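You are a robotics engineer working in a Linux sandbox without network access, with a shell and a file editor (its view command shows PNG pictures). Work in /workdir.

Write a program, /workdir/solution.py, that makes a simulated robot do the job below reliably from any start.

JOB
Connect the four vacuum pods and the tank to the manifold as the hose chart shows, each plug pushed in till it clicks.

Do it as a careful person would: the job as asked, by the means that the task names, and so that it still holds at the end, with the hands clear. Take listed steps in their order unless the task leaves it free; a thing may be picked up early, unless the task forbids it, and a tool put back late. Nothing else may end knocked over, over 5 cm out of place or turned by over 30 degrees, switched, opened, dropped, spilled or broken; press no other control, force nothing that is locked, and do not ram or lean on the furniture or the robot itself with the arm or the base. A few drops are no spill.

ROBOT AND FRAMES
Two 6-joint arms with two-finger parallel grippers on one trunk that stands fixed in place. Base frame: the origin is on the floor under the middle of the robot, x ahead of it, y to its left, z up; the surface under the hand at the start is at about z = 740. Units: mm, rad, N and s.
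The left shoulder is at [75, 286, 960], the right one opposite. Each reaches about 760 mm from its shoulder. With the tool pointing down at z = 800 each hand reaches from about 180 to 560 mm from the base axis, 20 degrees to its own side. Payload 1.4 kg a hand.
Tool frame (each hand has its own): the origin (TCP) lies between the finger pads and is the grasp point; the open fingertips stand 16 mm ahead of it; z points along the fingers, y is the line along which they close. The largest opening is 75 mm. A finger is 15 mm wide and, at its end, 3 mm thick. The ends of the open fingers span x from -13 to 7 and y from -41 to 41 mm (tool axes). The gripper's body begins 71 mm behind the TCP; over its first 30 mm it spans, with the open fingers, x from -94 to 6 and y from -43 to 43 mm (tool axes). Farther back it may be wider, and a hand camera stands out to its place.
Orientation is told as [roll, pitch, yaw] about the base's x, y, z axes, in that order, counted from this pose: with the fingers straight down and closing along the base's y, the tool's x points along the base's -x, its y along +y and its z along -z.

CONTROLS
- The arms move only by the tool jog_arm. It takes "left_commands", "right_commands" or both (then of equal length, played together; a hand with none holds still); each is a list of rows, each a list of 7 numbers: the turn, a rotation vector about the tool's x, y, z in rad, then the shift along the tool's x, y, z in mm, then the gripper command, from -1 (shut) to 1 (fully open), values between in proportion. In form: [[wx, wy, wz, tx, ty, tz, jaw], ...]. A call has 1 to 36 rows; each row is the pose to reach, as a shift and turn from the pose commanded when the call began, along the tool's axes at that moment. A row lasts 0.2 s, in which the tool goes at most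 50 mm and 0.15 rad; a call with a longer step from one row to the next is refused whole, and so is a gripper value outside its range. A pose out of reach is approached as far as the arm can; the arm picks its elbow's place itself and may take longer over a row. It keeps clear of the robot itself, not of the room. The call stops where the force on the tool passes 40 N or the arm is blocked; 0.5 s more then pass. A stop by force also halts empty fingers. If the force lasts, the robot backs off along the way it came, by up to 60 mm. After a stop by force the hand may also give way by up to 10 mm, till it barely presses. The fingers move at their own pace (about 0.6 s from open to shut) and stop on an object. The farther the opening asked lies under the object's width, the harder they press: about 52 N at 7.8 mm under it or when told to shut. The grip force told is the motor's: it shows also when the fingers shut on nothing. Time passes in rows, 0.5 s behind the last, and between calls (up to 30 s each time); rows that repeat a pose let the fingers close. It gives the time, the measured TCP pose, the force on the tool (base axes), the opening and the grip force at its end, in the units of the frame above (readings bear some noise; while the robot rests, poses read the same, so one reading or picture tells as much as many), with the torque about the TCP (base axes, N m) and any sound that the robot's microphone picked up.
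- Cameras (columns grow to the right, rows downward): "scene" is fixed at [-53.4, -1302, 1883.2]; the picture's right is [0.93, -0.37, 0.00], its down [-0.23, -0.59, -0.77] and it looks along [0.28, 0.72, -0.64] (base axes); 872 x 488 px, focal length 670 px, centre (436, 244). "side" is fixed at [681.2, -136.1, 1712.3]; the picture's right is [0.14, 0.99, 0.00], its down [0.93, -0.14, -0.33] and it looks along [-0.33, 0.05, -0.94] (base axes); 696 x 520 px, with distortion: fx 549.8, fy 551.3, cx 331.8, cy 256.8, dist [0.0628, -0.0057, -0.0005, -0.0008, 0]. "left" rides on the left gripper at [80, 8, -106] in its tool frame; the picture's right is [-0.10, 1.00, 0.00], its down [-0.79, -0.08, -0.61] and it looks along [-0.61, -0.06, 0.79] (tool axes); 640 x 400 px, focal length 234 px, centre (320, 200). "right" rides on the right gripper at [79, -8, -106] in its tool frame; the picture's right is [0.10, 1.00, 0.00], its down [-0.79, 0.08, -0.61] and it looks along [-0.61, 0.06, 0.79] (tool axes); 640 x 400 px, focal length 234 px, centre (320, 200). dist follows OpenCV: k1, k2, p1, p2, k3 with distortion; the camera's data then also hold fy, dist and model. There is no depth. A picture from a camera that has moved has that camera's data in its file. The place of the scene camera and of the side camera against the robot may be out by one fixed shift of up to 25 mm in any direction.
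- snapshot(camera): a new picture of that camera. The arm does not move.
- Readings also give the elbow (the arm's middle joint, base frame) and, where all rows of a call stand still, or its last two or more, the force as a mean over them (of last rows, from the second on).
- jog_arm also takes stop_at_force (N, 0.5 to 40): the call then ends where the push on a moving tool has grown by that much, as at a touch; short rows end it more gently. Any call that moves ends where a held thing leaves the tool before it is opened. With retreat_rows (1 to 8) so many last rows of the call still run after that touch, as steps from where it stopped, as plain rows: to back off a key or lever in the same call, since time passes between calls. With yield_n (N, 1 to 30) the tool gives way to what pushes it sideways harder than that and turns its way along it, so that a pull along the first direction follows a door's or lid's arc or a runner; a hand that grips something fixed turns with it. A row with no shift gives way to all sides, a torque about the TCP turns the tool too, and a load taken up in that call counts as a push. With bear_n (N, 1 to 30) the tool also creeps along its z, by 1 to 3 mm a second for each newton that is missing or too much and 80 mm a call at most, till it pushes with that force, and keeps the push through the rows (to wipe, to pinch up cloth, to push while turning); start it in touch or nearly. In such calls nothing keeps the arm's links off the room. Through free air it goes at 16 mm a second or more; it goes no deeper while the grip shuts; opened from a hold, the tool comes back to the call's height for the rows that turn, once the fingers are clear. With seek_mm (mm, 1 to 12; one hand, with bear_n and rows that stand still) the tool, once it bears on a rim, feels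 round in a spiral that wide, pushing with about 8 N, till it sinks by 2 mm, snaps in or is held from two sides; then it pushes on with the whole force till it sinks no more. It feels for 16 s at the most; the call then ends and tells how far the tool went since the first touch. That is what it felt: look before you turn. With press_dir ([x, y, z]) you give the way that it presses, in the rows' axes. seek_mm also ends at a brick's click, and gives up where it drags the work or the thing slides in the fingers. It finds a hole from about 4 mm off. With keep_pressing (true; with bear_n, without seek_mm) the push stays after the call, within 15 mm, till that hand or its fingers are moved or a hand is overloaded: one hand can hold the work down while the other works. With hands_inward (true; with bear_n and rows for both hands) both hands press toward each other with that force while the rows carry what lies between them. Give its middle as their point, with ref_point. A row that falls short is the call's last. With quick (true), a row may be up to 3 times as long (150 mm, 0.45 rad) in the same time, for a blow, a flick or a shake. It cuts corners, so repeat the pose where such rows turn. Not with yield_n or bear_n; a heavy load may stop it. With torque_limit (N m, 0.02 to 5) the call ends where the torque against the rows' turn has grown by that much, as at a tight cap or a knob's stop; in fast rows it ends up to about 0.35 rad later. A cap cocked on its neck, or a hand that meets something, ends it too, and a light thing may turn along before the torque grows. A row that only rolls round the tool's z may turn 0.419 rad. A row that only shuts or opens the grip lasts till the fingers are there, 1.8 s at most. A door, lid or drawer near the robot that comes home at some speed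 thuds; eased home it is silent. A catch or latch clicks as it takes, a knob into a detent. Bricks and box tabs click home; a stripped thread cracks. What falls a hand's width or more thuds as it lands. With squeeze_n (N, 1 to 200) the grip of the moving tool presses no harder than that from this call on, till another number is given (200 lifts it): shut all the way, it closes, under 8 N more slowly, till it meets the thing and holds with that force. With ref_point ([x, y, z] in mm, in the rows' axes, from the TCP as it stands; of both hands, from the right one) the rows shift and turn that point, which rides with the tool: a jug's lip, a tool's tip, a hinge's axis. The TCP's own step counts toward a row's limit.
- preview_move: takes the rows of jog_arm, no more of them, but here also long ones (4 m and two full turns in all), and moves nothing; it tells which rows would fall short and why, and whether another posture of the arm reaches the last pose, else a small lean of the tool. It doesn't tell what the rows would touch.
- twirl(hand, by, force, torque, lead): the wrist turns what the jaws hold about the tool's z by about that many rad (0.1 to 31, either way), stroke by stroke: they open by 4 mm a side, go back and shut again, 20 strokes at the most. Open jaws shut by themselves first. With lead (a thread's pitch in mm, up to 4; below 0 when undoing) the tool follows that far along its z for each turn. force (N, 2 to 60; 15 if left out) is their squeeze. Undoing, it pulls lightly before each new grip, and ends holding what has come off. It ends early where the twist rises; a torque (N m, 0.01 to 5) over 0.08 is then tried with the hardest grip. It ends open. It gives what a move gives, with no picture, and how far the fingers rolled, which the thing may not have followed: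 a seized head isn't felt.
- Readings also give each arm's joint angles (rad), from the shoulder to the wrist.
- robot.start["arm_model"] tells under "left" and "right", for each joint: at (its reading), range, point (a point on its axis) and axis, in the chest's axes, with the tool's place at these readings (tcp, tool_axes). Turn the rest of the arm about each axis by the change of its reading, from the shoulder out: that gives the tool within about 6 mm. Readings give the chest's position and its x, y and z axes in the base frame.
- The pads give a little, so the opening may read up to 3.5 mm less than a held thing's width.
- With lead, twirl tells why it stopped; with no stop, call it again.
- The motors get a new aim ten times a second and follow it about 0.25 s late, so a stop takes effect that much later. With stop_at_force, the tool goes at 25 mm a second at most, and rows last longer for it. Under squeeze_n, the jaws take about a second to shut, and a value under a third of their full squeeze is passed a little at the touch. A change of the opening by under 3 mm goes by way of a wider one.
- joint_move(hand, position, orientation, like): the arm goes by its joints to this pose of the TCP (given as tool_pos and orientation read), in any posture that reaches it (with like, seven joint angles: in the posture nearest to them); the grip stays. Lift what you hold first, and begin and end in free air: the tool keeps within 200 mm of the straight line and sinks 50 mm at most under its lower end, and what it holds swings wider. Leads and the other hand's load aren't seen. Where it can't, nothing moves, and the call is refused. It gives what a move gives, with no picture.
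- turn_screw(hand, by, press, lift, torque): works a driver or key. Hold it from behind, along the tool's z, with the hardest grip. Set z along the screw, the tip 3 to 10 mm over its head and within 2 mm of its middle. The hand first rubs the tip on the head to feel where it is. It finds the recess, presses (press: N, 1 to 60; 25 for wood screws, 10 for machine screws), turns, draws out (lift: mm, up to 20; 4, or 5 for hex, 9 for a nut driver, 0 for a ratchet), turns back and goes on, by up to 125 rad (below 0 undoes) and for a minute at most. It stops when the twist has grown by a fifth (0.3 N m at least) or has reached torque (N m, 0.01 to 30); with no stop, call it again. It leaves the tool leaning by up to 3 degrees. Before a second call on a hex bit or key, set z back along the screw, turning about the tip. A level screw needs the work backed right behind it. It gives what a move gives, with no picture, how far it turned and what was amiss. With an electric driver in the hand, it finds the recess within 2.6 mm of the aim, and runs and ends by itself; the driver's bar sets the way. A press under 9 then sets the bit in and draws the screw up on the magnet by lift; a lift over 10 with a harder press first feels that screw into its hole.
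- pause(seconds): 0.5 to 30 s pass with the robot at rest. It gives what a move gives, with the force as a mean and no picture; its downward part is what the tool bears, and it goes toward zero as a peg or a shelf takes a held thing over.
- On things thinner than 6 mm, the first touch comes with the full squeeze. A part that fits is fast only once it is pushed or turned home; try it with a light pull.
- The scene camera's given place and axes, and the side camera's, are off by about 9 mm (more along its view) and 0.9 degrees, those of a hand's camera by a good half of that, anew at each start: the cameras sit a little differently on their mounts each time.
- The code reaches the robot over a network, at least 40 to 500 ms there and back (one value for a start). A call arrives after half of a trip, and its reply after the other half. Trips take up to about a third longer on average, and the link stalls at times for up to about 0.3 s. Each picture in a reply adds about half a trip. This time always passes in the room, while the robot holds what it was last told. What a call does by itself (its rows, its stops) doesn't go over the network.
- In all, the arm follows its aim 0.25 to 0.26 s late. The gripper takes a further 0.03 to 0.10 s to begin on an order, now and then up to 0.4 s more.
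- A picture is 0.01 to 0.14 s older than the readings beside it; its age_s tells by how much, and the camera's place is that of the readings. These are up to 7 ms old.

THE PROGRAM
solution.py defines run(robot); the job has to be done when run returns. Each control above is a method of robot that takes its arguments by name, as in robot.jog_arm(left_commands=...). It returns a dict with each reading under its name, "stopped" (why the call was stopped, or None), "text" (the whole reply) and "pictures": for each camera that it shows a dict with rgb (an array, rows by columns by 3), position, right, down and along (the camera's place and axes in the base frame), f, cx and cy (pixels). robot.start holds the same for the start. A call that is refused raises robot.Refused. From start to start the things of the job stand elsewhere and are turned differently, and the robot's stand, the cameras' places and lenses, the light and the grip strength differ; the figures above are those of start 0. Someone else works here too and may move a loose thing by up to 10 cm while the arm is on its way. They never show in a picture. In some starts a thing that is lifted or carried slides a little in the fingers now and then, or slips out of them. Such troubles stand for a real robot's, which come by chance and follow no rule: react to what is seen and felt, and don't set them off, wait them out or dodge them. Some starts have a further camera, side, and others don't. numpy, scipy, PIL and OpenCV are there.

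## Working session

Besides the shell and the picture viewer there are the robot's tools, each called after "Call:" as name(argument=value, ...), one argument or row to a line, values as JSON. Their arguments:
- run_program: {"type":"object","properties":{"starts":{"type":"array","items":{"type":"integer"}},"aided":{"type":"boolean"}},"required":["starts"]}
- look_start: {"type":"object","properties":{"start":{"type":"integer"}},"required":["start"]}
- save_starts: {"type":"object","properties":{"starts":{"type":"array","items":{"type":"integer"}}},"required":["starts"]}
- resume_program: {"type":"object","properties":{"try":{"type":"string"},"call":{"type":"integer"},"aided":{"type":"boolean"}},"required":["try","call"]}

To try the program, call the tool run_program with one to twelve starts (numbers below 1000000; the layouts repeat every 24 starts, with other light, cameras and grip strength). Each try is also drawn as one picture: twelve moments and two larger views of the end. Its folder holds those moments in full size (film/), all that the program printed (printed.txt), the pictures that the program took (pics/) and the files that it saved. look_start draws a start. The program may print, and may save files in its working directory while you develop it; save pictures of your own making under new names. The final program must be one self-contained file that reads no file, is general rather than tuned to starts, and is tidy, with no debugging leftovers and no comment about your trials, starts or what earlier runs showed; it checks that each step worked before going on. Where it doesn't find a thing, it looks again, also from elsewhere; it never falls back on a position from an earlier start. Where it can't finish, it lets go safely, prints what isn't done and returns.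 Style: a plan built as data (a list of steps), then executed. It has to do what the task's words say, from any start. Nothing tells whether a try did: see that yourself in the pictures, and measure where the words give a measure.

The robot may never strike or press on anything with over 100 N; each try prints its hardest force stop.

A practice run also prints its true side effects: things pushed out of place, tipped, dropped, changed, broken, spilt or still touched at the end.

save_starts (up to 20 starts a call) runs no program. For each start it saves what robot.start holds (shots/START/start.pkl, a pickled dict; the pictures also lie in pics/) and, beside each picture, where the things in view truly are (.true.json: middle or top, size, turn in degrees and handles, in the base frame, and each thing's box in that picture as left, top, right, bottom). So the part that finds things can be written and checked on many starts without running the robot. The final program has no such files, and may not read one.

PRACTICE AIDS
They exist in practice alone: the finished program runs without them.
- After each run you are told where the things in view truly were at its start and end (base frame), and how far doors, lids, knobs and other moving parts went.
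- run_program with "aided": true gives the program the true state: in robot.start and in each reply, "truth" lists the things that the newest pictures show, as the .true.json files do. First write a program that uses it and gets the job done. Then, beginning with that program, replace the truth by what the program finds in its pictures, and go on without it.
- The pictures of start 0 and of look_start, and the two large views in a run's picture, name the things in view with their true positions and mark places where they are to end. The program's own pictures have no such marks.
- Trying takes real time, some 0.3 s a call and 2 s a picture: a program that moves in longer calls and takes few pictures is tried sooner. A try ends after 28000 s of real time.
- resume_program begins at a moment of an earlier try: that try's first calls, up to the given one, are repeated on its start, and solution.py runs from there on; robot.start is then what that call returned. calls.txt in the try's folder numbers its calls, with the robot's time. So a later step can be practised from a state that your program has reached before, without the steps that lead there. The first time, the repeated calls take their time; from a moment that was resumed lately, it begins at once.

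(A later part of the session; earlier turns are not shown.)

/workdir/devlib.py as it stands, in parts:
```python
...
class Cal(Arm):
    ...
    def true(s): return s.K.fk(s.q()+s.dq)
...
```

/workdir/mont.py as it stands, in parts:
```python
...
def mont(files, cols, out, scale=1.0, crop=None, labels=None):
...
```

```bash
cd /workdir && ls -la && cat devlib.py && cat solution.py
```

```text
total 176
drwxr-xr-x  8 agent agent  4096 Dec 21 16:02 .
drwxr-xr-x 22 root  root   4096 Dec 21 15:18 ..
drwxr-xr-x  2 agent agent  4096 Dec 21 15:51 __pycache__
-rw-r--r--  1 agent agent  1876 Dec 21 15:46 ba.py
-rw-r--r--  1 agent agent  6255 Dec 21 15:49 ba0.pkl
-rw-r--r--  1 agent agent  2988 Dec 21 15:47 ba2.py
-rw-r--r--  1 agent agent  3135 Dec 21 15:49 ba3.py
-rw-r--r--  1 agent agent  6255 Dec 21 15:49 ba6.pkl
-rw-r--r--  1 agent agent   900 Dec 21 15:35 col.py
-rw-r--r--  1 agent agent  3239 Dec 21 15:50 devlib.py
-rw-r--r--  1 agent agent   808 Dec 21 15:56 kp.py
-rw-r--r--  1 agent agent   818 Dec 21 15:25 mont.py
-rw-r--r--  1 agent agent 26522 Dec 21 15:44 obs0.pkl
-rw-r--r--  1 agent agent 26350 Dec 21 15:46 obs6.pkl
drwxr-xr-x  2 agent agent  4096 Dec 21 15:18 pics
-rw-r--r--  1 agent agent  1222 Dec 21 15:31 pnp.py
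drwxr-xr-x  9 agent agent  4096 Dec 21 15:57 runs
drwxr-xr-x 26 agent agent  4096 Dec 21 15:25 shots
-rw-r--r--  1 agent agent  1499 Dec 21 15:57 solution.py
drwxr-xr-x  3 agent agent  4096 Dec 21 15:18 start0
-rw-r--r--  1 agent agent   330 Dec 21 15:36 t1.py
-rw-r--r--  1 agent agent  1125 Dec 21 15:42 t2.py
-rw-r--r--  1 agent agent   397 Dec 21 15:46 t3.py
-rw-r--r--  1 agent agent   720 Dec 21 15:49 t4.py
-rw-r--r--  1 agent agent   917 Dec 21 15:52 t5.py
-rw-r--r--  1 agent agent  2730 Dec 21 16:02 t6.py
drwxr-xr-x  2 agent agent  4096 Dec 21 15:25 v
-rw-r--r--  1 agent agent  5402 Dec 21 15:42 vis0.py
import numpy as np, cv2, time, pickle, os
from scipy.spatial.transform import Rotation as Rot
R0=np.diag([-1.,1,-1])
def rpy2R(o): return Rot.from_euler('xyz',o).as_matrix()@R0
def R2rpy(R): return Rot.from_matrix(R@R0).as_euler('xyz')
def toolR(yaw,tilt): return rpy2R([0,-np.radians(tilt),np.radians(yaw)])
class Arm:
    def __init__(s,robot,side):
        s.r=robot;s.side=side;s.last=robot.start
        s.p=np.array(robot.start[side+'_tool_pos'],float);s.R=rpy2R(robot.start[side+'_orientation']);s.jaw=1.
    def meas(s): return np.array(s.last[s.side+'_tool_pos']),rpy2R(s.last[s.side+'_orientation'])
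    def go(s,p=None,R=None,jaw=None,step=40,rstep=0.12,hold=0,**kw):
        p=s.p if p is None else np.array(p,float); R=s.R if R is None else R
        if jaw is not None: s.jaw=jaw
        d=s.R.T@(p-s.p); w=Rot.from_matrix(s.R.T@R).as_rotvec()
        n=max(1,int(np.ceil(max(np.linalg.norm(d)/step,np.linalg.norm(w)/rstep))))
        rows=[[*(w*k/n),*(d*k/n),s.jaw] for k in range(1,n+1)]
        rows+= [rows[-1]]*hold
        t=time.time()
        s.last=s.r.jog_arm(**{s.side+'_commands':[[float(x) for x in r] for r in rows]},**kw)
        s.p,s.R=p,R
        m,mR=s.meas()
        print(s.side,'go',p.round(1),'meas',m,'err',(m-p).round(1),np.degrees(Rot.from_matrix(mR@R.T).as_rotvec()).round(1),'F',s.last[s.side+'_contact_force'],'gap',s.last[s.side+'_finger_gap'],'stop',s.last['stopped'],'t',s.last['t'],'rt %.1f'%(time.time()-t),list(s.last['pictures']))
        return s.last
IDX=[0,1,3,4,5,6]
class Kin:
    def __init__(s,start,side):
        m=start['arm_model'][side]
        C=np.array(start['chest axes']).T; c=np.array(start['chest position'])
        s.q0=np.array(m['at'])[IDX]; s.rng=np.array(m['range'])[IDX]
        s.pt=np.array(m['point'])[IDX]@C.T+c; ax=np.array(m['axis'])[IDX]@C.T; s.ax=ax/np.linalg.norm(ax,axis=1)[:,None]
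        s.p0=C@np.array(m['tcp'])+c; s.R0=Rot.from_matrix(C@np.array(m['tool_axes']).T).as_matrix()
    def fk(s,q,jac=False):
        R=np.eye(3);t=np.zeros(3);A=[];P=[]
        for i in range(6):
            A.append(R@s.ax[i]);P.append(R@s.pt[i]+t)
            Ri=cv2.Rodrigues(s.ax[i]*(q[i]-s.q0[i]))[0]
            t=t+R@(s.pt[i]-Ri@s.pt[i]);R=R@Ri
        p=R@s.p0+t;R=R@s.R0
        if not jac: return p,R
        A=np.array(A);return p,R,np.vstack([np.cross(A,p-np.array(P)).T,A.T])
    def ik(s,p,R,q):
        q=np.array(q,float)
        for _ in range(60):
            a,B,J=s.fk(q,True);e=np.r_[p-a,200*cv2.Rodrigues(R@B.T)[0].ravel()];J=J*np.array([1,1,1,200,200,200])[:,None]
            if np.abs(e).max()<0.01:break
            dq=np.linalg.solve(J.T@J+25*np.eye(6),J.T@e);dq*=min(1,0.4/np.abs(dq).max());q=np.clip(q+dq,s.rng[:,0],s.rng[:,1])
        return q,np.linalg.norm(e)
class Cal(Arm):
    def __init__(s,robot,side,dq):
        super().__init__(robot,side);s.K=Kin(robot.start,side);s.dq=np.radians(dq)
    def q(s): return np.array(s.last[s.side+'_joint angles'])[IDX]
    def true(s): return s.K.fk(s.q()+s.dq)
    def to(s,p,R,**kw):
        q,e=s.K.ik(np.array(p,float),R,s.q()+s.dq)
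        if e>1: print('IK',e,q)
        return s.go(*s.K.fk(q-s.dq),**kw)
    def sync(s,r=None):
        if r is not None: s.last=r
        s.p,s.R=s.meas()
import sys; sys.path.insert(0,'/workdir')
from devlib import *
np.set_printoptions(suppress=True,linewidth=200,precision=1)
sys.stdout=open('log.txt','w',1)
def run(robot):
    st=pickle.load(open('/workdir/shots/0/start.pkl','rb'));K=Kin(st,'right')
    r=robot.jog_arm(right_commands=[[0,0,0,0,0,0,-1]])
    robot.start={**robot.start,**r}
    R=Arm(robot,'right');R.jaw=-1;R.p=np.array([478.,-269.4,781.5]);L=[]
    robot.snapshot(camera='right')
    def q(): return K.ik(*R.meas(),np.array(R.last['right_joint angles'])[IDX])[0]
    def tr(r):
        qq=q();e=K.ik(R.p,R.R,qq)[0]-qq;L.append((qq,e,r['right_contact_force'],r['right_wrist_torque']));pickle.dump(L,open('L.pkl','wb'))
        print('  e',(e*1000).round(0),r['right_wrist_torque'],'pitch',np.degrees(r['right_orientation'][1]).round(1),[(t['centre'],t['tilt']) for t in r['truth'] if t['name']=='red hose plug' and t['centre'][0]>450],{k:v for k,v in r.items() if 'left' not in k and 'right' not in k and 'chest' not in k and k not in('text','truth','pictures','t','stopped')})
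    tr(R.go(R.p+[8,2,2],hold=1));tr(R.go(R.p+[5,0,0],hold=1))
    p0,R0_=R.meas();q0=K.ik(p0+[4,0,0],R0_,q())[0];J=K.fk(q0,True)[2][:3]/1000;kp=np.array([80,80,80,10,10,10.])
    for F in (3,6,9,12,15,18,21,24,12,0,-4,-8,0):
        tr(R.go(*K.fk(q0+J.T@[F,0,0]/kp),step=10,rstep=.04,hold=1))
        if F==24: robot.snapshot(camera='left')
    R.go(jaw=-.3,hold=2);robot.snapshot(camera='left');tr(R.go(R.p+[-20,0,30]));robot.snapshot(camera='right')
```

```bash
cd /workdir && cat vis0.py && cat mont.py && cat ba3.py && cat t6.py
```

```text
import numpy as np, cv2
from scipy.optimize import least_squares
from scipy.spatial.transform import Rotation as Rot
HUES={'red':2,'yellow':49,'green':133,'blue':219}
class View:
    def __init__(s,pic):
        s.rgb=pic['rgb'];s.c=np.array(pic['position'],float);s.R=Rot.from_matrix(np.array([pic['right'],pic['down'],pic['along']]).T).as_matrix();s.f=pic['f'];s.pp=np.array([pic['cx']-.5,pic['cy']-.5])
        im=s.rgb.astype(np.float32);top=im[:170:3,::3].reshape(-1,3);top=top[top.min(1)>=np.percentile(top.min(1),50)]
        s.n=im/np.median(top,0).astype(np.float32)
        h=cv2.cvtColor(s.n,cv2.COLOR_RGB2HSV);s.hue,s.sat,s.val=h[...,0],h[...,1],h[...,2];s.chroma=s.sat*s.val
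    def proj(s,P):
        Y=(np.asarray(P)-s.c)@s.R;return Y[...,:2]/Y[...,2:]*s.f+s.pp
    def ray(s,uv):
        uv=np.asarray(uv,float);return np.concatenate([(uv-s.pp)/s.f,np.ones(uv.shape[:-1]+(1,))],-1)@s.R.T
    def onz(s,uv,z):
        r=s.ray(uv);return s.c+r*(z-s.c[2])/r[...,2:]
    def alpha(s,col):
        if col=='black': return np.clip((0.72-s.val)/0.36,0,1)*(s.chroma<0.1)
        c=s.chroma*(np.abs((s.hue-HUES[col]+180)%360-180)<18)
        strong=cv2.dilate(c*(s.sat>(0.45 if col=='green' else .55)),np.ones((5,5)))
        return np.clip(c/np.maximum(strong,.01),0,1)*(strong>.12)
CORN=np.array([[i,j,k] for i in(-1,1) for j in(-1,1) for k in(-1,1)],float)
def sil(view,p,R,uv,half=(14,7.5,7.5),r=2.):
    """signed distance px of pixels from rounded-box outline"""
    d=p-view.c;D=np.linalg.norm(d);d/=D;e1=np.cross(d,view.R[:,0]);e1/=np.linalg.norm(e1);E=np.array([e1,np.cross(d,e1),d]).T
    Q=(p+(CORN*(np.array(half)-r))@R.T-view.c)@E;Q=Q[:,:2]/Q[:,2:]*D
    H=Q[cv2.convexHull(Q.astype(np.float32),returnPoints=False).ravel()]
    X=view.ray(uv)@E;X=X[:,:2]/X[:,2:]*D
    e=np.roll(H,-1,0)-H;w=X[:,None]-H;t=np.clip((w*e).sum(2)/(e*e).sum(1),0,1)
    dist=np.sqrt(((w-t[...,None]*e)**2).sum(2).min(1));cr=e[:,0]*w[...,1]-e[:,1]*w[...,0]
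    ins=(cr>0).all(1)|(cr<0).all(1)
    return (np.where(ins,-dist,dist)-r)*view.f/D
def port_candidates(v):
    out=[];y=(v.n[...,0]-v.n[...,2])/np.maximum(v.val,.15)*((v.hue>25)&(v.hue<58));g=v.n[...,0]
    best=np.zeros_like(y);bs=np.zeros_like(y)
    for r in (2.5,3.2,4,5,6.3,8,10,12.5):
        k=int(r*1.4)+1;d=np.hypot(*np.mgrid[-k:k+1,-k:k+1])/r;ang=np.arctan2(*np.mgrid[-k:k+1,-k:k+1])
        cen=(d<.4).astype(np.float32);cen/=cen.sum();ring=((d>.75)&(d<1.25))
        ys=[];gs=[]
        for a in range(6):
            m=(ring&(np.cos(ang-a*np.pi/3)>.8)).astype(np.float32);m/=m.sum();ys.append(cv2.filter2D(y,-1,m));gs.append(cv2.filter2D(g,-1,m))
        sc=np.minimum(np.min(ys,0)-cv2.filter2D(y,-1,cen)*.5,1-cv2.filter2D(g,-1,cen)/np.maximum(np.min(gs,0),.1))
        bs[sc>best]=r;best=np.maximum(best,sc)
    pk=(best==cv2.dilate(best,np.ones((9,9))))&(best>.2)
    return [(x,y_,bs[y_,x],best[y_,x]) for y_,x in zip(*np.nonzero(pk))]
def plugR(yaw,pitch,roll): return Rot.from_euler('xyz',[roll,pitch,yaw]).as_matrix()
def plug_cands(v,col,z=747.5):
    a=v.alpha(col);m=(a>.5).astype(np.uint8)
    dt=cv2.distanceTransform(m,cv2.DIST_L2,5)
    ys,xs=np.nonzero((dt==cv2.dilate(dt,np.ones((7,7))))&(dt>2.5));out=[]
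    for i in np.argsort(-dt[ys,xs]):
        uv=np.array([xs[i],ys[i]]);r=v.ray(uv)
        if r[2]>-.2: continue
        P=v.onz(uv,z);w=dt[ys[i],xs[i]]*((P-v.c)@v.R[:,2])/v.f
        if 5.3<w<16 and all(np.linalg.norm(P-q)>22 for q in out): out.append(P)
    return a,out

def sample(img,uv):
    sh=uv.shape[:-1];u=uv.reshape(-1,uv.shape[-2],2).astype(np.float32)
    return cv2.remap(img,u,None,cv2.INTER_LINEAR,borderMode=cv2.BORDER_CONSTANT,borderValue=np.nan).reshape(sh+img.shape[2:])
def outline(c,p,R,half,r,step=1.5):
    Q=p+(CORN*(np.array(half)-r))@R.T;d=(p-c)/np.linalg.norm(p-c)
    e1=np.cross(d,[.3,.5,.8]);E=np.array([e1,np.cross(d,e1),d]).T;q=(Q-c)@E
    H=Q[cv2.convexHull((q[:,:2]/q[:,2:]*1000).astype(np.float32),returnPoints=False).ravel()]
    P=[];N=[]
    for a,b in zip(H,np.roll(H,-1,0)):
        n=np.cross(a-c,b-c);L=np.linalg.norm(n)/np.linalg.norm(a-c);n/=np.linalg.norm(n)+1e-9;n*=np.sign(n@(a-p))
        k=int(L/step)+1;P.append(a+(b-a)*((np.arange(k)+.5)/k)[:,None]+r*n);N.append(np.tile(n,(k,1)))
    return np.vstack(P),np.vstack(N)
def edges(v,a,P,N,S):
    s=np.linspace(-S,S,25);A=sample(a,v.proj(P[:,None]+N[:,None]*s[:,None]))
    cr=(A[:,:-1]>=.5)&(A[:,1:]<.5);k=np.argmin(np.where(cr,np.abs(s[:-1]+s[1:]),1e9),1);i=np.arange(len(P))
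    ok=cr[i,k];off=s[k]+(s[1]-s[0])*(A[i,k]-.5)/np.where(ok,A[i,k]-A[i,k+1],1)
    return np.where(ok,off,0),ok
def fit_plug(v,a,P,half=(14,7.5,7.5),r=2,zs=8):
    best=None
    for yaw in np.arange(0,3.1,.26):
        Q,N=outline(v.c,P,plugR(yaw,0,0),half,r)
        sc=np.nanmean(sample(a,v.proj(Q-2*N))-sample(a,v.proj(Q+2*N)))
        if best is None or sc>best[0]: best=sc,yaw
    x=np.array([*P,best[1],0,0])
    for S in(7,6,4,3,2.5,2,2,2):
        R=plugR(*x[3:]);Q,N=outline(v.c,x[:3],R,half,r);off,ok=edges(v,a,Q,N,S)
        ax=np.array([[0,0,1],plugR(x[3],0,0)[:,1],R[:,0]]);J=np.hstack([N,np.cross(Q-x[:3],N)@ax.T])
        w=ok/(1+(off/(S/5))**2)/(S/2)**2;pr=np.array([1/30,1/30,1/zs,1,1/.1,1/.3])**2
        x=x+np.linalg.solve(J.T@(J*w[:,None])+np.diag(pr),J.T@(w*off)+pr*np.array([0,0,747.5-x[2],0,-x[4],-np.sin(4*x[5])/4]))
    return x,(np.mean(ok&(np.abs(off)<.8)),np.sqrt(np.mean(off[ok]**2)) if ok.any() else 9)
import cv2, numpy as np, sys
def mont(files, cols, out, scale=1.0, crop=None, labels=None):
    ims=[]
    for i,f in enumerate(files):
        im=cv2.imread(f) if isinstance(f,str) else f
        if im is None: im=np.zeros((100,100,3),np.uint8)
        if crop: im=im[crop[1]:crop[3],crop[0]:crop[2]]
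        if scale!=1: im=cv2.resize(im,None,fx=scale,fy=scale,interpolation=cv2.INTER_AREA if scale<1 else cv2.INTER_CUBIC)
        im=im.copy()
        if labels: cv2.putText(im,str(labels[i]),(4,16),0,0.5,(255,0,255),2)
        ims.append(im)
    h=max(i.shape[0] for i in ims); w=max(i.shape[1] for i in ims)
    rows=(len(ims)+cols-1)//cols
    M=np.zeros((rows*h,cols*w,3),np.uint8)
    for i,im in enumerate(ims):
        r,c=divmod(i,cols); M[r*h:r*h+im.shape[0],c*w:c*w+im.shape[1]]=im
    cv2.imwrite(out,M)
from vis0 import *;from devlib import *;import pickle
np.set_printoptions(suppress=True,linewidth=200,precision=2)
exec(open('ba2.py').read().split('for s in(0,6)')[0].split('precision=2)')[1])
MR={'right':np.array([[0.098,0.9952,0],[-0.787,0.0775,-0.612],[-0.609,0.06,0.791]]).T,'left':np.array([[-0.098,0.9952,0],[-0.787,-0.0775,-0.612],[-0.609,-0.06,0.791]]).T}
MR={k:Rot.from_matrix(v).as_matrix() for k,v in MR.items()};MC={'right':np.array([79.5,-7.8,-106.5]),'left':np.array([79.5,7.8,-106.5])}
for s in(0,6):
    st,log=pickle.load(open(f'runs/005_start{s}/log.pkl','rb'));T,obs=pickle.load(open(f'obs{s}.pkl','rb'));X=np.array([t[1:] for t in T])
    K={c:Kin(st,c) for c in('right','left')};V=[View(l['pic']) for l in log];Q=[np.array(l['read'][l['side']+'_joint angles'])[IDX] for l in log];n=len(log)
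    def cam(x,i):
        sd=log[i]['side'];o=0 if sd=='right' else 12;y=x[o:o+12];p,R,J=K[sd].fk(Q[i]+y[:6]+x[24+6*i:30+6*i],True);c=p+R@(MC[sd]+y[6:9])
        G=np.zeros((6,len(x)));Jc=np.vstack([J[:3]+np.cross(J[3:].T,c-p).T,J[3:]]);G[:,o:o+6]=Jc;G[:,24+6*i:30+6*i]=Jc;G[:3,o+6:o+9]=R;G[3:,o+9:o+12]=R
        return c,R@Rot.from_rotvec(y[9:12]).as_matrix()@MR[sd],G
    def solve(x,x0,sig,O,its):
        for it in range(its):
            C=[cam(x,i) for i in range(n)];H=np.diag(1/sig**2);g=(x0-x)/sig**2;rs=[]
            for i,k,uv,sg in O:
                c,R,G=C[i];b=24+6*n+3*k;d=x[b:b+3]-c;Y=d@R;A=234.3/Y[2]*np.array([[1,0,-Y[0]/Y[2]],[0,1,-Y[1]/Y[2]]])@R.T
                J=A@(-G[:3]+np.cross(d,G[3:].T).T);J[:,b:b+3]+=A;e=uv-Y[:2]/Y[2]*234.3-[319.5,199.5];rs.append(np.linalg.norm(e))
                w=1/sg**2/(1+(rs[-1]/max(2*sg,20*.6**it))**2);H+=w*J.T@J;g+=w*J.T@e
            x=x+np.linalg.solve(H,g)
        return x,np.array(rs)
    x0=np.r_[np.zeros(24+6*n),X.ravel()];sig=np.r_[np.tile([.03]*6+[5]*3+[.008]*3,2),[.008]*(6*n),[.4]*30]
    O=[(i,k,uv,.5) for i in range(n) for k,uv,*_ in obs[i][0]];x,rs=solve(x0,x0,sig,O,10)
    ys={0:[-473,-373,-270,-165,-120,-75,-28,18,144,248],6:[-422,-322,-222,-119,-71,-26,19,64,190,294]}[s];P0=np.array([[525 if s==0 else 521,y,768] for y in ys]);m=len(O)
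    for i in range(n):
        V[i].c,V[i].R,_=cam(x,i)
        for a,b,r,sc in obs[i][1]:
            uv=refine_dark(V[i],a,b,r)
            if uv is not None and V[i].ray(uv)[2]<-.15:
                d=np.linalg.norm(V[i].proj(P0)-uv,axis=1);k=d.argmin()
                if d[k]<18: O.append((i,10+k,uv,.3))
    x,rs=solve(np.r_[x,P0.ravel()],np.r_[x0,P0.ravel()],np.r_[sig,[30]*30],O,20)
    P=x[-30:].reshape(-1,3);print(s,'\n',P.T,'\n',np.linalg.norm(np.diff(P,axis=0),axis=1));print(np.degrees(x[:6]),x[6:9],np.degrees(x[12:18]),x[18:21],np.percentile(rs[:m],[50,90]),np.percentile(rs[m:],[50,90]))
    E=np.degrees(x[24:24+6*n].reshape(-1,6));print('per-view joint dev rms',E.std(0))
    fr=np.array([K[l['side']].ik(*l['cmd'],q)[0]-q for l,q in zip(log,Q)])
    print('corr with friction err',[np.corrcoef(E[:,j],np.sign(fr[:,j]))[0,1].round(2) for j in range(6)])
    if s==0: print(np.c_[E,np.degrees(fr)][:14])
    pickle.dump((P,[cam(x,i)[:2] for i in range(n)],E),open(f'ba{s}.pkl','wb'))
from vis0 import *;from mont import *;import pickle
np.set_printoptions(suppress=True,linewidth=200,precision=2)
MR={'right':np.array([[0.098,0.9952,0],[-0.787,0.0775,-0.612],[-0.609,0.06,0.791]]).T,'left':np.array([[-0.098,0.9952,0],[-0.787,-0.0775,-0.612],[-0.609,-0.06,0.791]]).T}
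MR={k:Rot.from_matrix(v).as_matrix() for k,v in MR.items()};MC={'right':np.array([79.5,-7.8,-106.5]),'left':np.array([79.5,7.8,-106.5])}
def tips(val):
    m=cv2.morphologyEx((val<.45).astype(np.uint8),cv2.MORPH_OPEN,np.ones((9,9)));out=[]
    for x0,x1 in((225,300),(350,420)):
        ys,xs=np.nonzero(m[150:240,x0:x1]);y=ys.min()+150;x=int(xs[ys==ys.min()].mean())+x0
        a=np.clip((.75-val[y-25:y+1,x-14:x+15])/.45,0,1);w=a.sum(1);k=np.nonzero(w<2)[0]
        if not len(k) or k[-1]>22: return None
        k=k[-1];out.append([x-14+(a[k+1:k+3]*np.arange(29)).sum()/a[k+1:k+3].sum(),y-25+k+(2-w[k])/(w[k+1]-w[k])])
    return np.array(out)
for c in('left','right'):
    T=[]
    for s in range(24):
        v=View(pickle.load(open(f'shots/{s}/start.pkl','rb'))['pictures'][c]);t=tips(v.val)
        if t is not None: T.append(t)
    T=np.array(T);print(c,len(T),np.median(T,0).ravel(),T.std(0).ravel(),'sep',np.percentile(T[:,1,0]-T[:,0,0],[10,50,90]))
    v.c,v.R=MC[c],MR[c]
    for t,y in zip(np.median(T,0),(-39,39)):
        r=v.ray(t);print(v.c+r*(y-v.c[1])/r[1], v.c+r*(15.5-v.c[2])/r[2])
st,log=pickle.load(open('runs/005_start0/log.pkl','rb'));P,C,E=pickle.load(open('ba0.pkl','rb'))
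def grid(v,f,a,b,S):
    u,w=np.mgrid[a[0]:a[1]:np.sign(a[1]-a[0])/S,b[0]:b[1]:np.sign(b[1]-b[0])/S];im=cv2.remap(v.rgb[...,::-1].copy(),v.proj(f(u,w)).astype(np.float32),None,cv2.INTER_CUBIC);im=(255*(im/255)**.7).astype(np.uint8)
    for t in range(-200,200,10):
        for q in range(-200,200,10):
            x,y=(q-b[0])*S*np.sign(b[1]-b[0]),(t-a[0])*S*np.sign(a[1]-a[0]);cv2.circle(im,(int(x),int(y)),3 if t==q==0 else (2 if t%50==0 and q%50==0 else 1),(255,0,255),-1)
    return im
v=View(log[0]['pic']);v.c,v.R=MC['right']+[-.75,.64,-1],MR['right'];a=grid(v,lambda z,y:np.stack([0*z+4,y,z],-1),(30,-80),(-10,90),4.5)
v=View(log[6]['pic']);v=View(log[4]['pic']);v=View(log[13]['pic']);v.c,v.R=C[13];d=P[0]+[37,0,-31]-v.c;d[2]=0;d/=np.linalg.norm(d);e=np.array([-d[1],d[0],0])
b=grid(v,lambda z,y:P[0]+[37,0,-31]+z[...,None]*[0,0,1]+y[...,None]*e,(170,0),(60,-60),2.9);print(v.c-P[0])
l2=pickle.load(open('runs/006_start0/log.pkl','rb'));v=View(l2[3]['pic']);p,R=l2[3]['R'];v.c=p+R@(MC['right']+[-.75,.64,-1]);v.R=R@MR['right'];d=P[0]+[37,0,-31]-v.c;d[2]=0;d/=np.linalg.norm(d);e=np.array([-d[1],d[0],0])
c=grid(v,lambda z,y:P[0]+[37,0,-31]+z[...,None]*[0,0,1]+y[...,None]*e,(170,0),(60,-60),2.9);print(v.c-P[0])
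mont([a,b,c],3,'v/a.png')
```

View /workdir/start0/pics/000_scene.png

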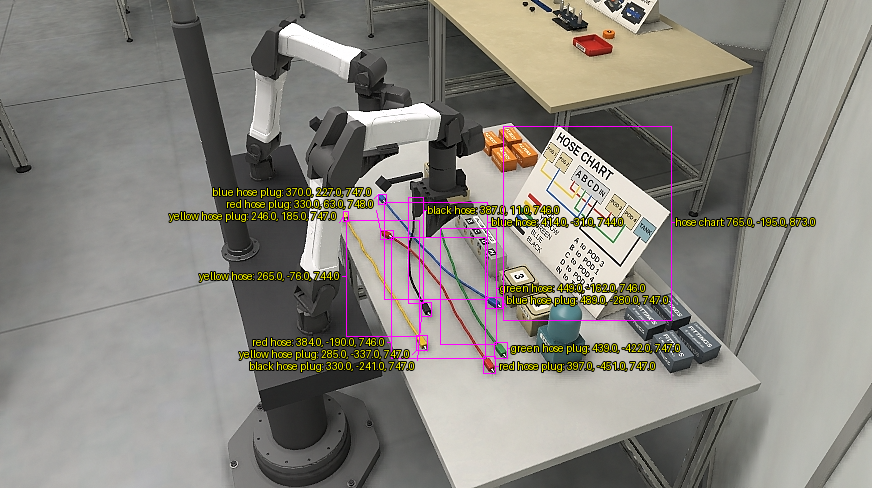

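View /workdir/start0/pics/000_side.png

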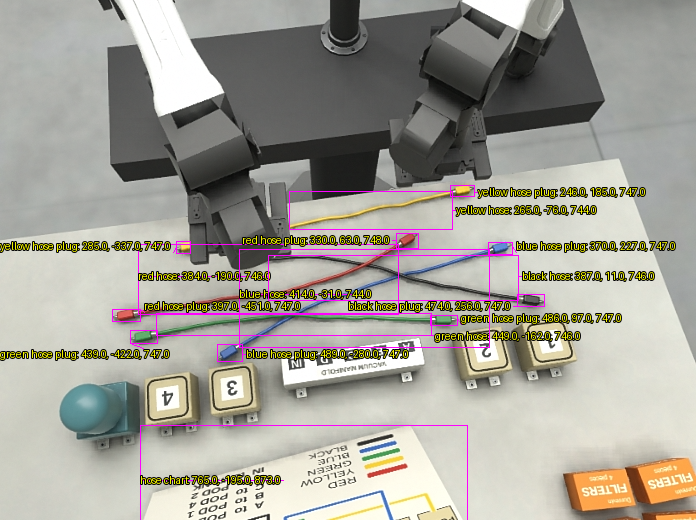

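```bash
cd /workdir && ls runs runs/005_start0 runs/005_start0/pics runs/006_start0 runs/006_start0/pics shots/0 shots/0/pics; cat shots/0/pics/000_right.true.json | head -c 1500; python3 -c "
from mont import *
mont([f'shots/{s}/pics/000_right.png' for s in range(12)],4,'v/a.png',.6,labels=list(range(12)))"
```

```text
runs:
003_start0
004_start0
005_start0
005_start6
006_start0
007_start0
008_start0

runs/005_start0:
calls.txt
film
film.png
log.pkl
pics
printed.txt
solution.py

runs/005_start0/pics:
000_left.json
000_left.png
000_right.json
000_right.png
000_scene.json
000_scene.png
000_side.json
000_side.png
003_right.json
003_right.png
006_right.json
006_right.png
008_right.json
008_right.png
010_right.json
010_right.png
013_right.json
013_right.png
015_right.json
015_right.png
017_right.json
017_right.png
020_right.json
020_right.png
022_right.json
022_right.png
025_right.json
025_right.png
027_right.json
027_right.png
030_right.json
030_right.png
032_right.json
032_right.png
035_right.json
035_right.png
038_left.json
038_left.png
041_left.json
041_left.png
043_left.json
043_left.png
045_left.json
045_left.png
048_left.json
048_left.png
050_left.json
050_left.png
052_left.json
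052_left.png
055_left.json
055_left.png
057_left.json
057_left.png
060_left.json
060_left.png
062_left.json
062_left.png
065_left.json
065_left.png
067_left.json
067_left.png
070_left.json
070_left.png

runs/006_start0:
calls.txt
film
film.png
log.pkl
log.txt
pics
printed.txt
solution.py

runs/006_start0/pics:
000_left.json
000_left.png
000_right.json
000_right.png
000_scene.json
000_scene.png
000_side.json
000_side.png
005_left.json
005_left.png
009_right.json
009_right.png
011_right.json
011_right.png
013_right.json
013_right.png
017_right.json
017_right.png
019_right.json
019_right.png
023_right.json
023_right.png
025_left.json
025_left.png
026_scene.json
026_scene.png

shots/0:
pics
start.pkl

shots/0/pics:
000_left.json
000_left.png
000_left.true.json
000_right.json
000_right.png
000_right.true.json
000_scene.json
000_scene.png
000_scene.true.json
000_side.json
000_side.png
000_side.true.json
{"time_s": 0.0, "things": [{"name": "red hose", "centre": [384.0, -190.0, 746.0], "corners": [[339.0, 44.0, 750.0], [396.0, -430.0, 747.0], [396.0, -430.0, 747.0], [339.0, 44.0, 750.0]], "top_z": 750.0, "box": [169, 107, 501, 137]}, {"name": "red hose plug", "centre": [330.0, 63.0, 748.0], "size": [15.0, 15.0, 46.0], "yaw": -66.0, "tilt": 86, "foot_top_z": [739.0, 757.0], "box": [498, 94, 536, 112]}, {"name": "red hose plug", "centre": [397.0, -451.0, 747.0], "size": [15.0, 15.0, 46.0], "yaw": 107.0, "tilt": 90, "foot_top_z": [740.0, 755.0], "box": [139, 118, 170, 130]}, {"name": "yellow hose", "centre": [265.0, -76.0, 744.0], "corners": [[247.0, 165.0, 747.0], [283.0, -316.0, 747.0], [283.0, -316.0, 747.0], [247.0, 165.0, 747.0]], "top_z": 747.0, "box": [235, 31, 640, 43]}, {"name": "yellow hose plug", "centre": [246.0, 185.0, 747.0], "size": [15.0, 15.0, 46.0], "yaw": 17.0, "tilt":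 90, "foot_top_z": [740.0, 755.0]}, {"name": "yellow hose plug", "centre": [285.0, -337.0, 747.0], "size": [15.0, 15.0, 46.0], "yaw": 152.0, "tilt": 90, "foot_top_z": [740.0, 755.0], "box": [198, 31, 237, 47]}, {"name": "green hose", "centre": [449.0, -162.0, 746.0], "corners": [[438.0, -401.0, 747.0], [438.0, -401.0, 747.0], [483.0, 76.0, 747.0], [483.0, 76.0, 747.0]], "top_z": 749.0, "box": [195, 149, 475, 195]}, {"name": "green hose plug", "centre": [486.0, 97.0, 747.0], "size": [15.0, 15.0, 46.0], "yaw": 95.0, "tilt": 90, "foot_top_z": [740.0, 755.0], "box": [473, 189, 497, 202]}, {"name": "gr
```

```bash
cd /workdir && cat runs/008_start0/log.txt | cut -c1-260 | head -30; python3 - <<'E'
import json,glob,pickle,numpy as np
zs=[]
for s in range(24):
    z=[t['foot_top_z'][0] for f in glob.glob(f'shots/{s}/pics/*.true.json') for t in json.load(open(f))['things'] if 'plug' in t['name']]
    st=pickle.load(open(f'shots/{s}/start.pkl','rb'))
    print(s,np.median(z),st['chest position'],np.round(st['chest axes'][0],3),st['left_tool_pos'],st['right_tool_pos'],list(st['pictures']))
print(st['arm_model']['right'])
E
```

```text
right go [ 486.  -267.4  783.5] meas [ 487.7 -269.7  780.7] err [ 1.7 -2.3 -2.8] [-0.  -1.1  0.1] F [-6.5, -0.9, 1.8] gap 13.7 stop None t 29.6 rt 2.9 []
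  e [  6.  -4. -17.  41.   2.   7.] [0.01, -0.1, -0.06] pitch -32.0 [([495.0, -271.0, 769.0], 92)] {}
right go [ 491.  -267.4  783.5] meas [ 490.5 -270.   779.4] err [-0.5 -2.6 -4.1] [-0.  -0.4  0.1] F [-8.3, -0.7, 1.9] gap 13.7 stop None t 30.7 rt 2.2 []
  e [  6.  -6. -15.  28.   3.   7.] [-0.01, -0.09, -0.04] pitch -31.3 [([497.0, -271.0, 768.0], 91)] {}
right go [ 516.9 -269.2  793.1] meas [ 492.  -271.8  777.8] err [-24.9  -2.6 -15.3] [-0.4  5.7  0.1] F [-6.5, 0.9, 4.2] gap 13.7 stop None t 32.2 rt 3.1 []
  e [  2.  -7. -18. -73.   2.   2.] [-0.03, 0.15, -0.1] pitch -30.8 [([497.0, -271.0, 766.0], 90)] {}
right go [ 538.3 -268.6  808.7] meas [ 493.9 -272.   779.5] err [-44.4  -3.4 -29.2] [-0.7 10.5  0.5] F [-18.6, -0.4, -1.2] gap 13.7 stop None t 33.6 rt 2.4 []
  e [   2.  -12.  -30. -140.    8.    8.] [-0.03, -0.01, -0.11] pitch -31.1 [([497.0, -271.0, 766.0], 90)] {}
right go [ 558.6 -268.1  826.1] meas [ 495.5 -272.3  782.1] err [-63.1  -4.2 -44. ] [-0.9 15.6  0.7] F [-20.5, 0.2, -4.7] gap 13.7 stop None t 35.1 rt 3.7 []
  e [   2.  -17.  -35. -221.   13.    8.] [0.0, 0.04, -0.04] pitch -31.1 [([498.0, -271.0, 767.0], 90)] {}
right go [ 577.7 -267.8  845.1] meas [ 497.4 -272.2  784.3] err [-80.3  -4.4 -60.8] [-0.8 20.9  1. ] F [-19.6, 0.7, -4.7] gap 13.7 stop None t 36.5 rt 3.2 []
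  e [   4.  -24.  -37. -304.   24.    8.] [0.0, 0.08, -0.07] pitch -31.0 [([498.0, -271.0, 769.0], 89)] {}
right go [ 595.3 -267.6  865.7] meas [ 506.5 -271.   789.9] err [-88.8  -3.4 -75.8] [-1.  24.   1.3] F [-23.6, -1.3, -14.2] gap 13.7 stop None t 38.0 rt 3.9 []
  e [   2.  -28.  -44. -348.   27.    8.] [-0.02, 0.73, -0.03] pitch -33.0 [([506.0, -270.0, 773.0], 88)] {'heard': 'snap'}
right go [ 611.4 -267.5  887.6] meas [ 502.  -270.6  786.7] err [-109.4   -3.1 -100.9] [-1.1 30.4  1.7] F [1.4, 0.8, -6.3] gap 13.7 stop stopped in row 4 (right hand): the arm was blocked; the commanded pose is now the measured one t 39.4 rt 2.6 []
  e [   2.  -39.  -59. -433.   36.    6.] [-0.04, 0.08, 0.0] pitch -31.8 [([506.0, -270.0, 773.0], 88)] {'stops so far': 1}
right go [ 625.8 -267.6  910.9] meas [ 502.5 -271.3  787.2] err [-123.3   -3.7 -123.7] [-1.4 36.2  1.9] F [-13.2, -0.1, -8.2] gap 13.7 stop None t 40.8 rt 4.1 []
  e [   2.  -50.  -57. -524.   39.    7.] [-0.04, -0.04, 0.03] pitch -31.2 [([506.0, -270.0, 773.0], 87)] {'stops so far': 1}
right go [ 638.5 -267.9  935.3] meas [ 504.2 -271.1  788.4] err [-134.3   -3.2 -146.9] [-1.8 41.8  2.1] F [-19.2, 0.1, -7.6] gap 13.7 stop None t 42.3 rt 2.7 []
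  e [   1.  -63.  -53. -614.   42.    6.] [-0.04, -0.07, 0.05] pitch -30.7 [([506.0, -270.0, 773.0], 86)] {'stops so far': 1}
right go [ 577.7 -267.8  845.1] meas [ 496.2 -270.4  782.8] err [-81.5  -2.6 -62.3] [-0.4 20.   1.4] F [12.0, 2.1, -2.3] gap 13.7 stop None t 45.6 rt 6.5 []
  e [   4.  -18.  -63. -267.   34.    8.] [-0.03, -0.05, -0.04] pitch -31.9 [([506.0, -270.0, 772.0], 89)] {'stops so far': 1}
right go [ 494.5 -270.   779.4] meas [ 423.2 -274.   763.6] err [-71.3  -4.  -15.8] [-0.2 13.   0.9] F [5.1, 0.6, 20.6] gap 14.3 stop None t 48.7 rt 9.4 []
  e [   3.   44.  -90. -180.   21.   11.] [0.02, -0.74, 0.0] pitch -18.3 [] {'heard': 'pop', 'stops so far': 1}
right go [ 463.4 -271.2  764.1] meas [ 352.  -279.   754.2] err [-111.4   -7.8   -9.9] [-0.7 21.   0.8] F [5.2, -0.2, 12.9] gap 14.2 stop None t 50.4 rt 5.2 []
  e [   5.   49. -114. -301.   21.   14.] [0.1, -0.09, -0.09] pitch -3.4 [] {'stops so far': 1}
right go [ 431.4 -272.6  752.3] meas [ 335.4 -280.1  755.4] err [-96.   -7.5   3.1] [-0.7 17.8  0.7] F [4.4, -0.7, 2.8] gap 14.3 stop stopped in row 4 (right hand): the force on the tool passed its limit at 40 N (the readings are from after the stop); the comm
  e [   5.   57. -101. -267.   15.   15.] [0.06, 0.05, -0.04] pitch 0.3 [] {'stops so far': '2, the hardest at 40 N'}
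right go [ 494.5 -270.   779.4] meas [ 401.9 -274.9  760.9] err [-92.6  -4.9 -18.5] [-0.7 18.2  1.2] F [-3.2, -1.2, 0.2] gap 14.3 stop None t 54.0 rt 7.5 []
  e [   1.   41.  -88. -269.   21.   15.] [0.02, 0.07, 0.04] pitch -13.1 [] {'stops so far': '2, the hardest at 40 N'}
0 740.0 [0.1, -0.0, 960.0] [1. 0. 0.] [265.8, 67.5, 981.2] [338.7, -203.5, 981.0] ['scene', 'right', 'left', 'side']
1 740.0 [0.1, -0.0, 959.9] [1. 0. 0.] [318.2, 100.9, 981.6] [295.1, -156.6, 981.1] ['scene', 'right', 'left', 'side']
2 740.0 [-0.1, 0.2, 959.9] [1. 0. 0.] [299.9, 147.7, 1023.6] [313.1, -119.2, 981.2] ['scene', 'right', 'left', 'side']
3 740.0 [-0.1, -0.1, 960.1] [1. 0. 0.] [310.9, 126.7, 981.3] [299.3, -148.5, 981.2] ['scene', 'right', 'left', 'side']
4 740.0 [-0.0, 0.1, 960.1] [1. 0. 0.] [270.4, 49.2, 981.3] [321.3, -230.9, 1006.9] ['scene', 'right', 'left', 'side']
5 740.0 [0.1, 0.0, 959.9] [1. 0. 0.] [313.9, 119.1, 981.2] [294.6, -157.7, 1030.6] ['scene', 'right', 'left', 'side']
6 740.0 [-0.1, -0.1, 960.1] [1. 0. 0.] [267.3, 64.9, 981.3] [329.9, -217.3, 981.4] ['scene', 'right', 'left', 'side']
7 740.0 [0.1, -0.2, 960.1] [1. 0. 0.] [294.0, 158.6, 981.4] [256.8, -93.0, 1023.0] ['scene', 'right', 'left', 'side']
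8 740.0 [0.1, 0.1, 960.1] [1. 0. 0.] [300.9, 149.5, 1001.2] [268.3, -58.4, 981.4] ['scene', 'right', 'left', 'side']
9 740.0 [0.0, 0.1, 960.0] [1. 0. 0.] [314.9, 110.0, 981.8] [301.5, -147.8, 981.1] ['scene', 'right', 'left', 'side']
10 740.0 [-0.0, -0.0, 959.9] [1. 0. 0.] [309.8, 124.2, 1006.5] [303.9, -137.8, 981.4] ['scene', 'right', 'left', 'side']
11 740.0 [-0.0, -0.0, 960.0] [1. 0. 0.] [310.8, 128.2, 981.3] [317.0, -108.8, 981.5] ['scene', 'right', 'left', 'side']
12 740.0 [0.1, -0.1, 960.2] [1. 0. 0.] [301.9, 141.4, 981.6] [301.5, -144.4, 981.3] ['scene', 'right', 'left', 'side']
13 740.0 [-0.0, -0.1, 960.0] [1. 0. 0.] [273.5, 25.6, 981.1] [344.5, -238.2, 981.3] ['scene', 'right', 'left', 'side']
14 740.0 [-0.0, 0.0, 959.9] [1. 0. 0.] [359.5, 250.1, 981.1] [258.0, -91.9, 1021.2] ['scene', 'right', 'left', 'side']
15 740.0 [0.0, -0.1, 960.1] [1. 0. 0.] [311.2, 120.7, 981.5] [310.0, -128.0, 981.3] ['scene', 'right', 'left', 'side']
16 740.0 [-0.1, -0.0, 960.0] [1. 0. 0.] [320.0, 101.5, 981.5] [320.8, -230.2, 1013.5] ['scene', 'right', 'left', 'side']
17 740.0 [0.2, 0.1, 959.9] [1. 0. 0.] [293.6, 402.1, 979.2] [320.6, -281.4, 981.0] ['scene', 'right', 'left', 'side']
18 740.0 [-0.1, -0.1, 960.1] [1. 0. 0.] [265.3, 65.7, 981.8] [312.6, -241.7, 1026.9] ['scene', 'right', 'left', 'side']
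19 740.0 [-0.0, -0.0, 960.2] [1. 0. 0.] [274.1, 17.6, 981.5] [327.1, -222.3, 1005.7] ['scene', 'right', 'left', 'side']
20 740.0 [-0.0, -0.1, 959.9] [1. 0. 0.] [332.0, 217.4, 981.0] [272.0, -25.4, 981.4] ['scene', 'right', 'left', 'side']
21 740.0 [-0.1, -0.0, 960.0] [1. 0. 0.] [311.2, 122.2, 981.6] [302.3, -142.3, 981.3] ['scene', 'right', 'left', 'side']
22 740.0 [-0.1, -0.1, 960.0] [1. 0. 0.] [265.4, 63.3, 981.5] [337.1, -206.3, 981.3] ['scene', 'right', 'left', 'side']
23 740.0 [-0.1, 0.2, 960.0] [1. 0. 0.] [299.2, 260.7, 980.8] [271.8, -26.3, 981.8] ['scene', 'right', 'left', 'side']
{'at': [0.81681, 0.39514, 0.0, 1.34251, 1.39696, 1.56469, 0.80844], 'range': [[-2.58309, 3.01942], [-1.53589, 2.05949], [0.0, 0.0], [0.03491, 3.05433], [-1.53589, 1.53589], [0.03491, 3.10669], [-2.05949, 2.05949]], 'point': [[60.0, -300.0, -40.9], [73.7, -285.4, 0.0], [73.7, -285.4, 0.0], [143.2, -211.3, 243.7], [315.4, -27.9, 262.1], [342.9, 1.2, 188.4], [315.8, -27.3, 152.8]], 'axis': [[0.0, 0.0, 1.0], [-0.729, 0.6845, 0.0], [0.0, 0.0, 0.0], [-0.729, 0.6845, 0.0], [-0.729, 0.6845, 0.0], [-0.6845, -0.729, -0.007], [0.0003, 0.0093, -1.0]], 'slides': [False, False, False, False, False, False, False], 'tcp': [271.9, -26.4, 21.8], 'tool_axes': [[-1.0, -0.0084, -0.0004], [-0.0084, 0.9999, 0.0093], [0.0003, 0.0093, -1.0]]}
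```

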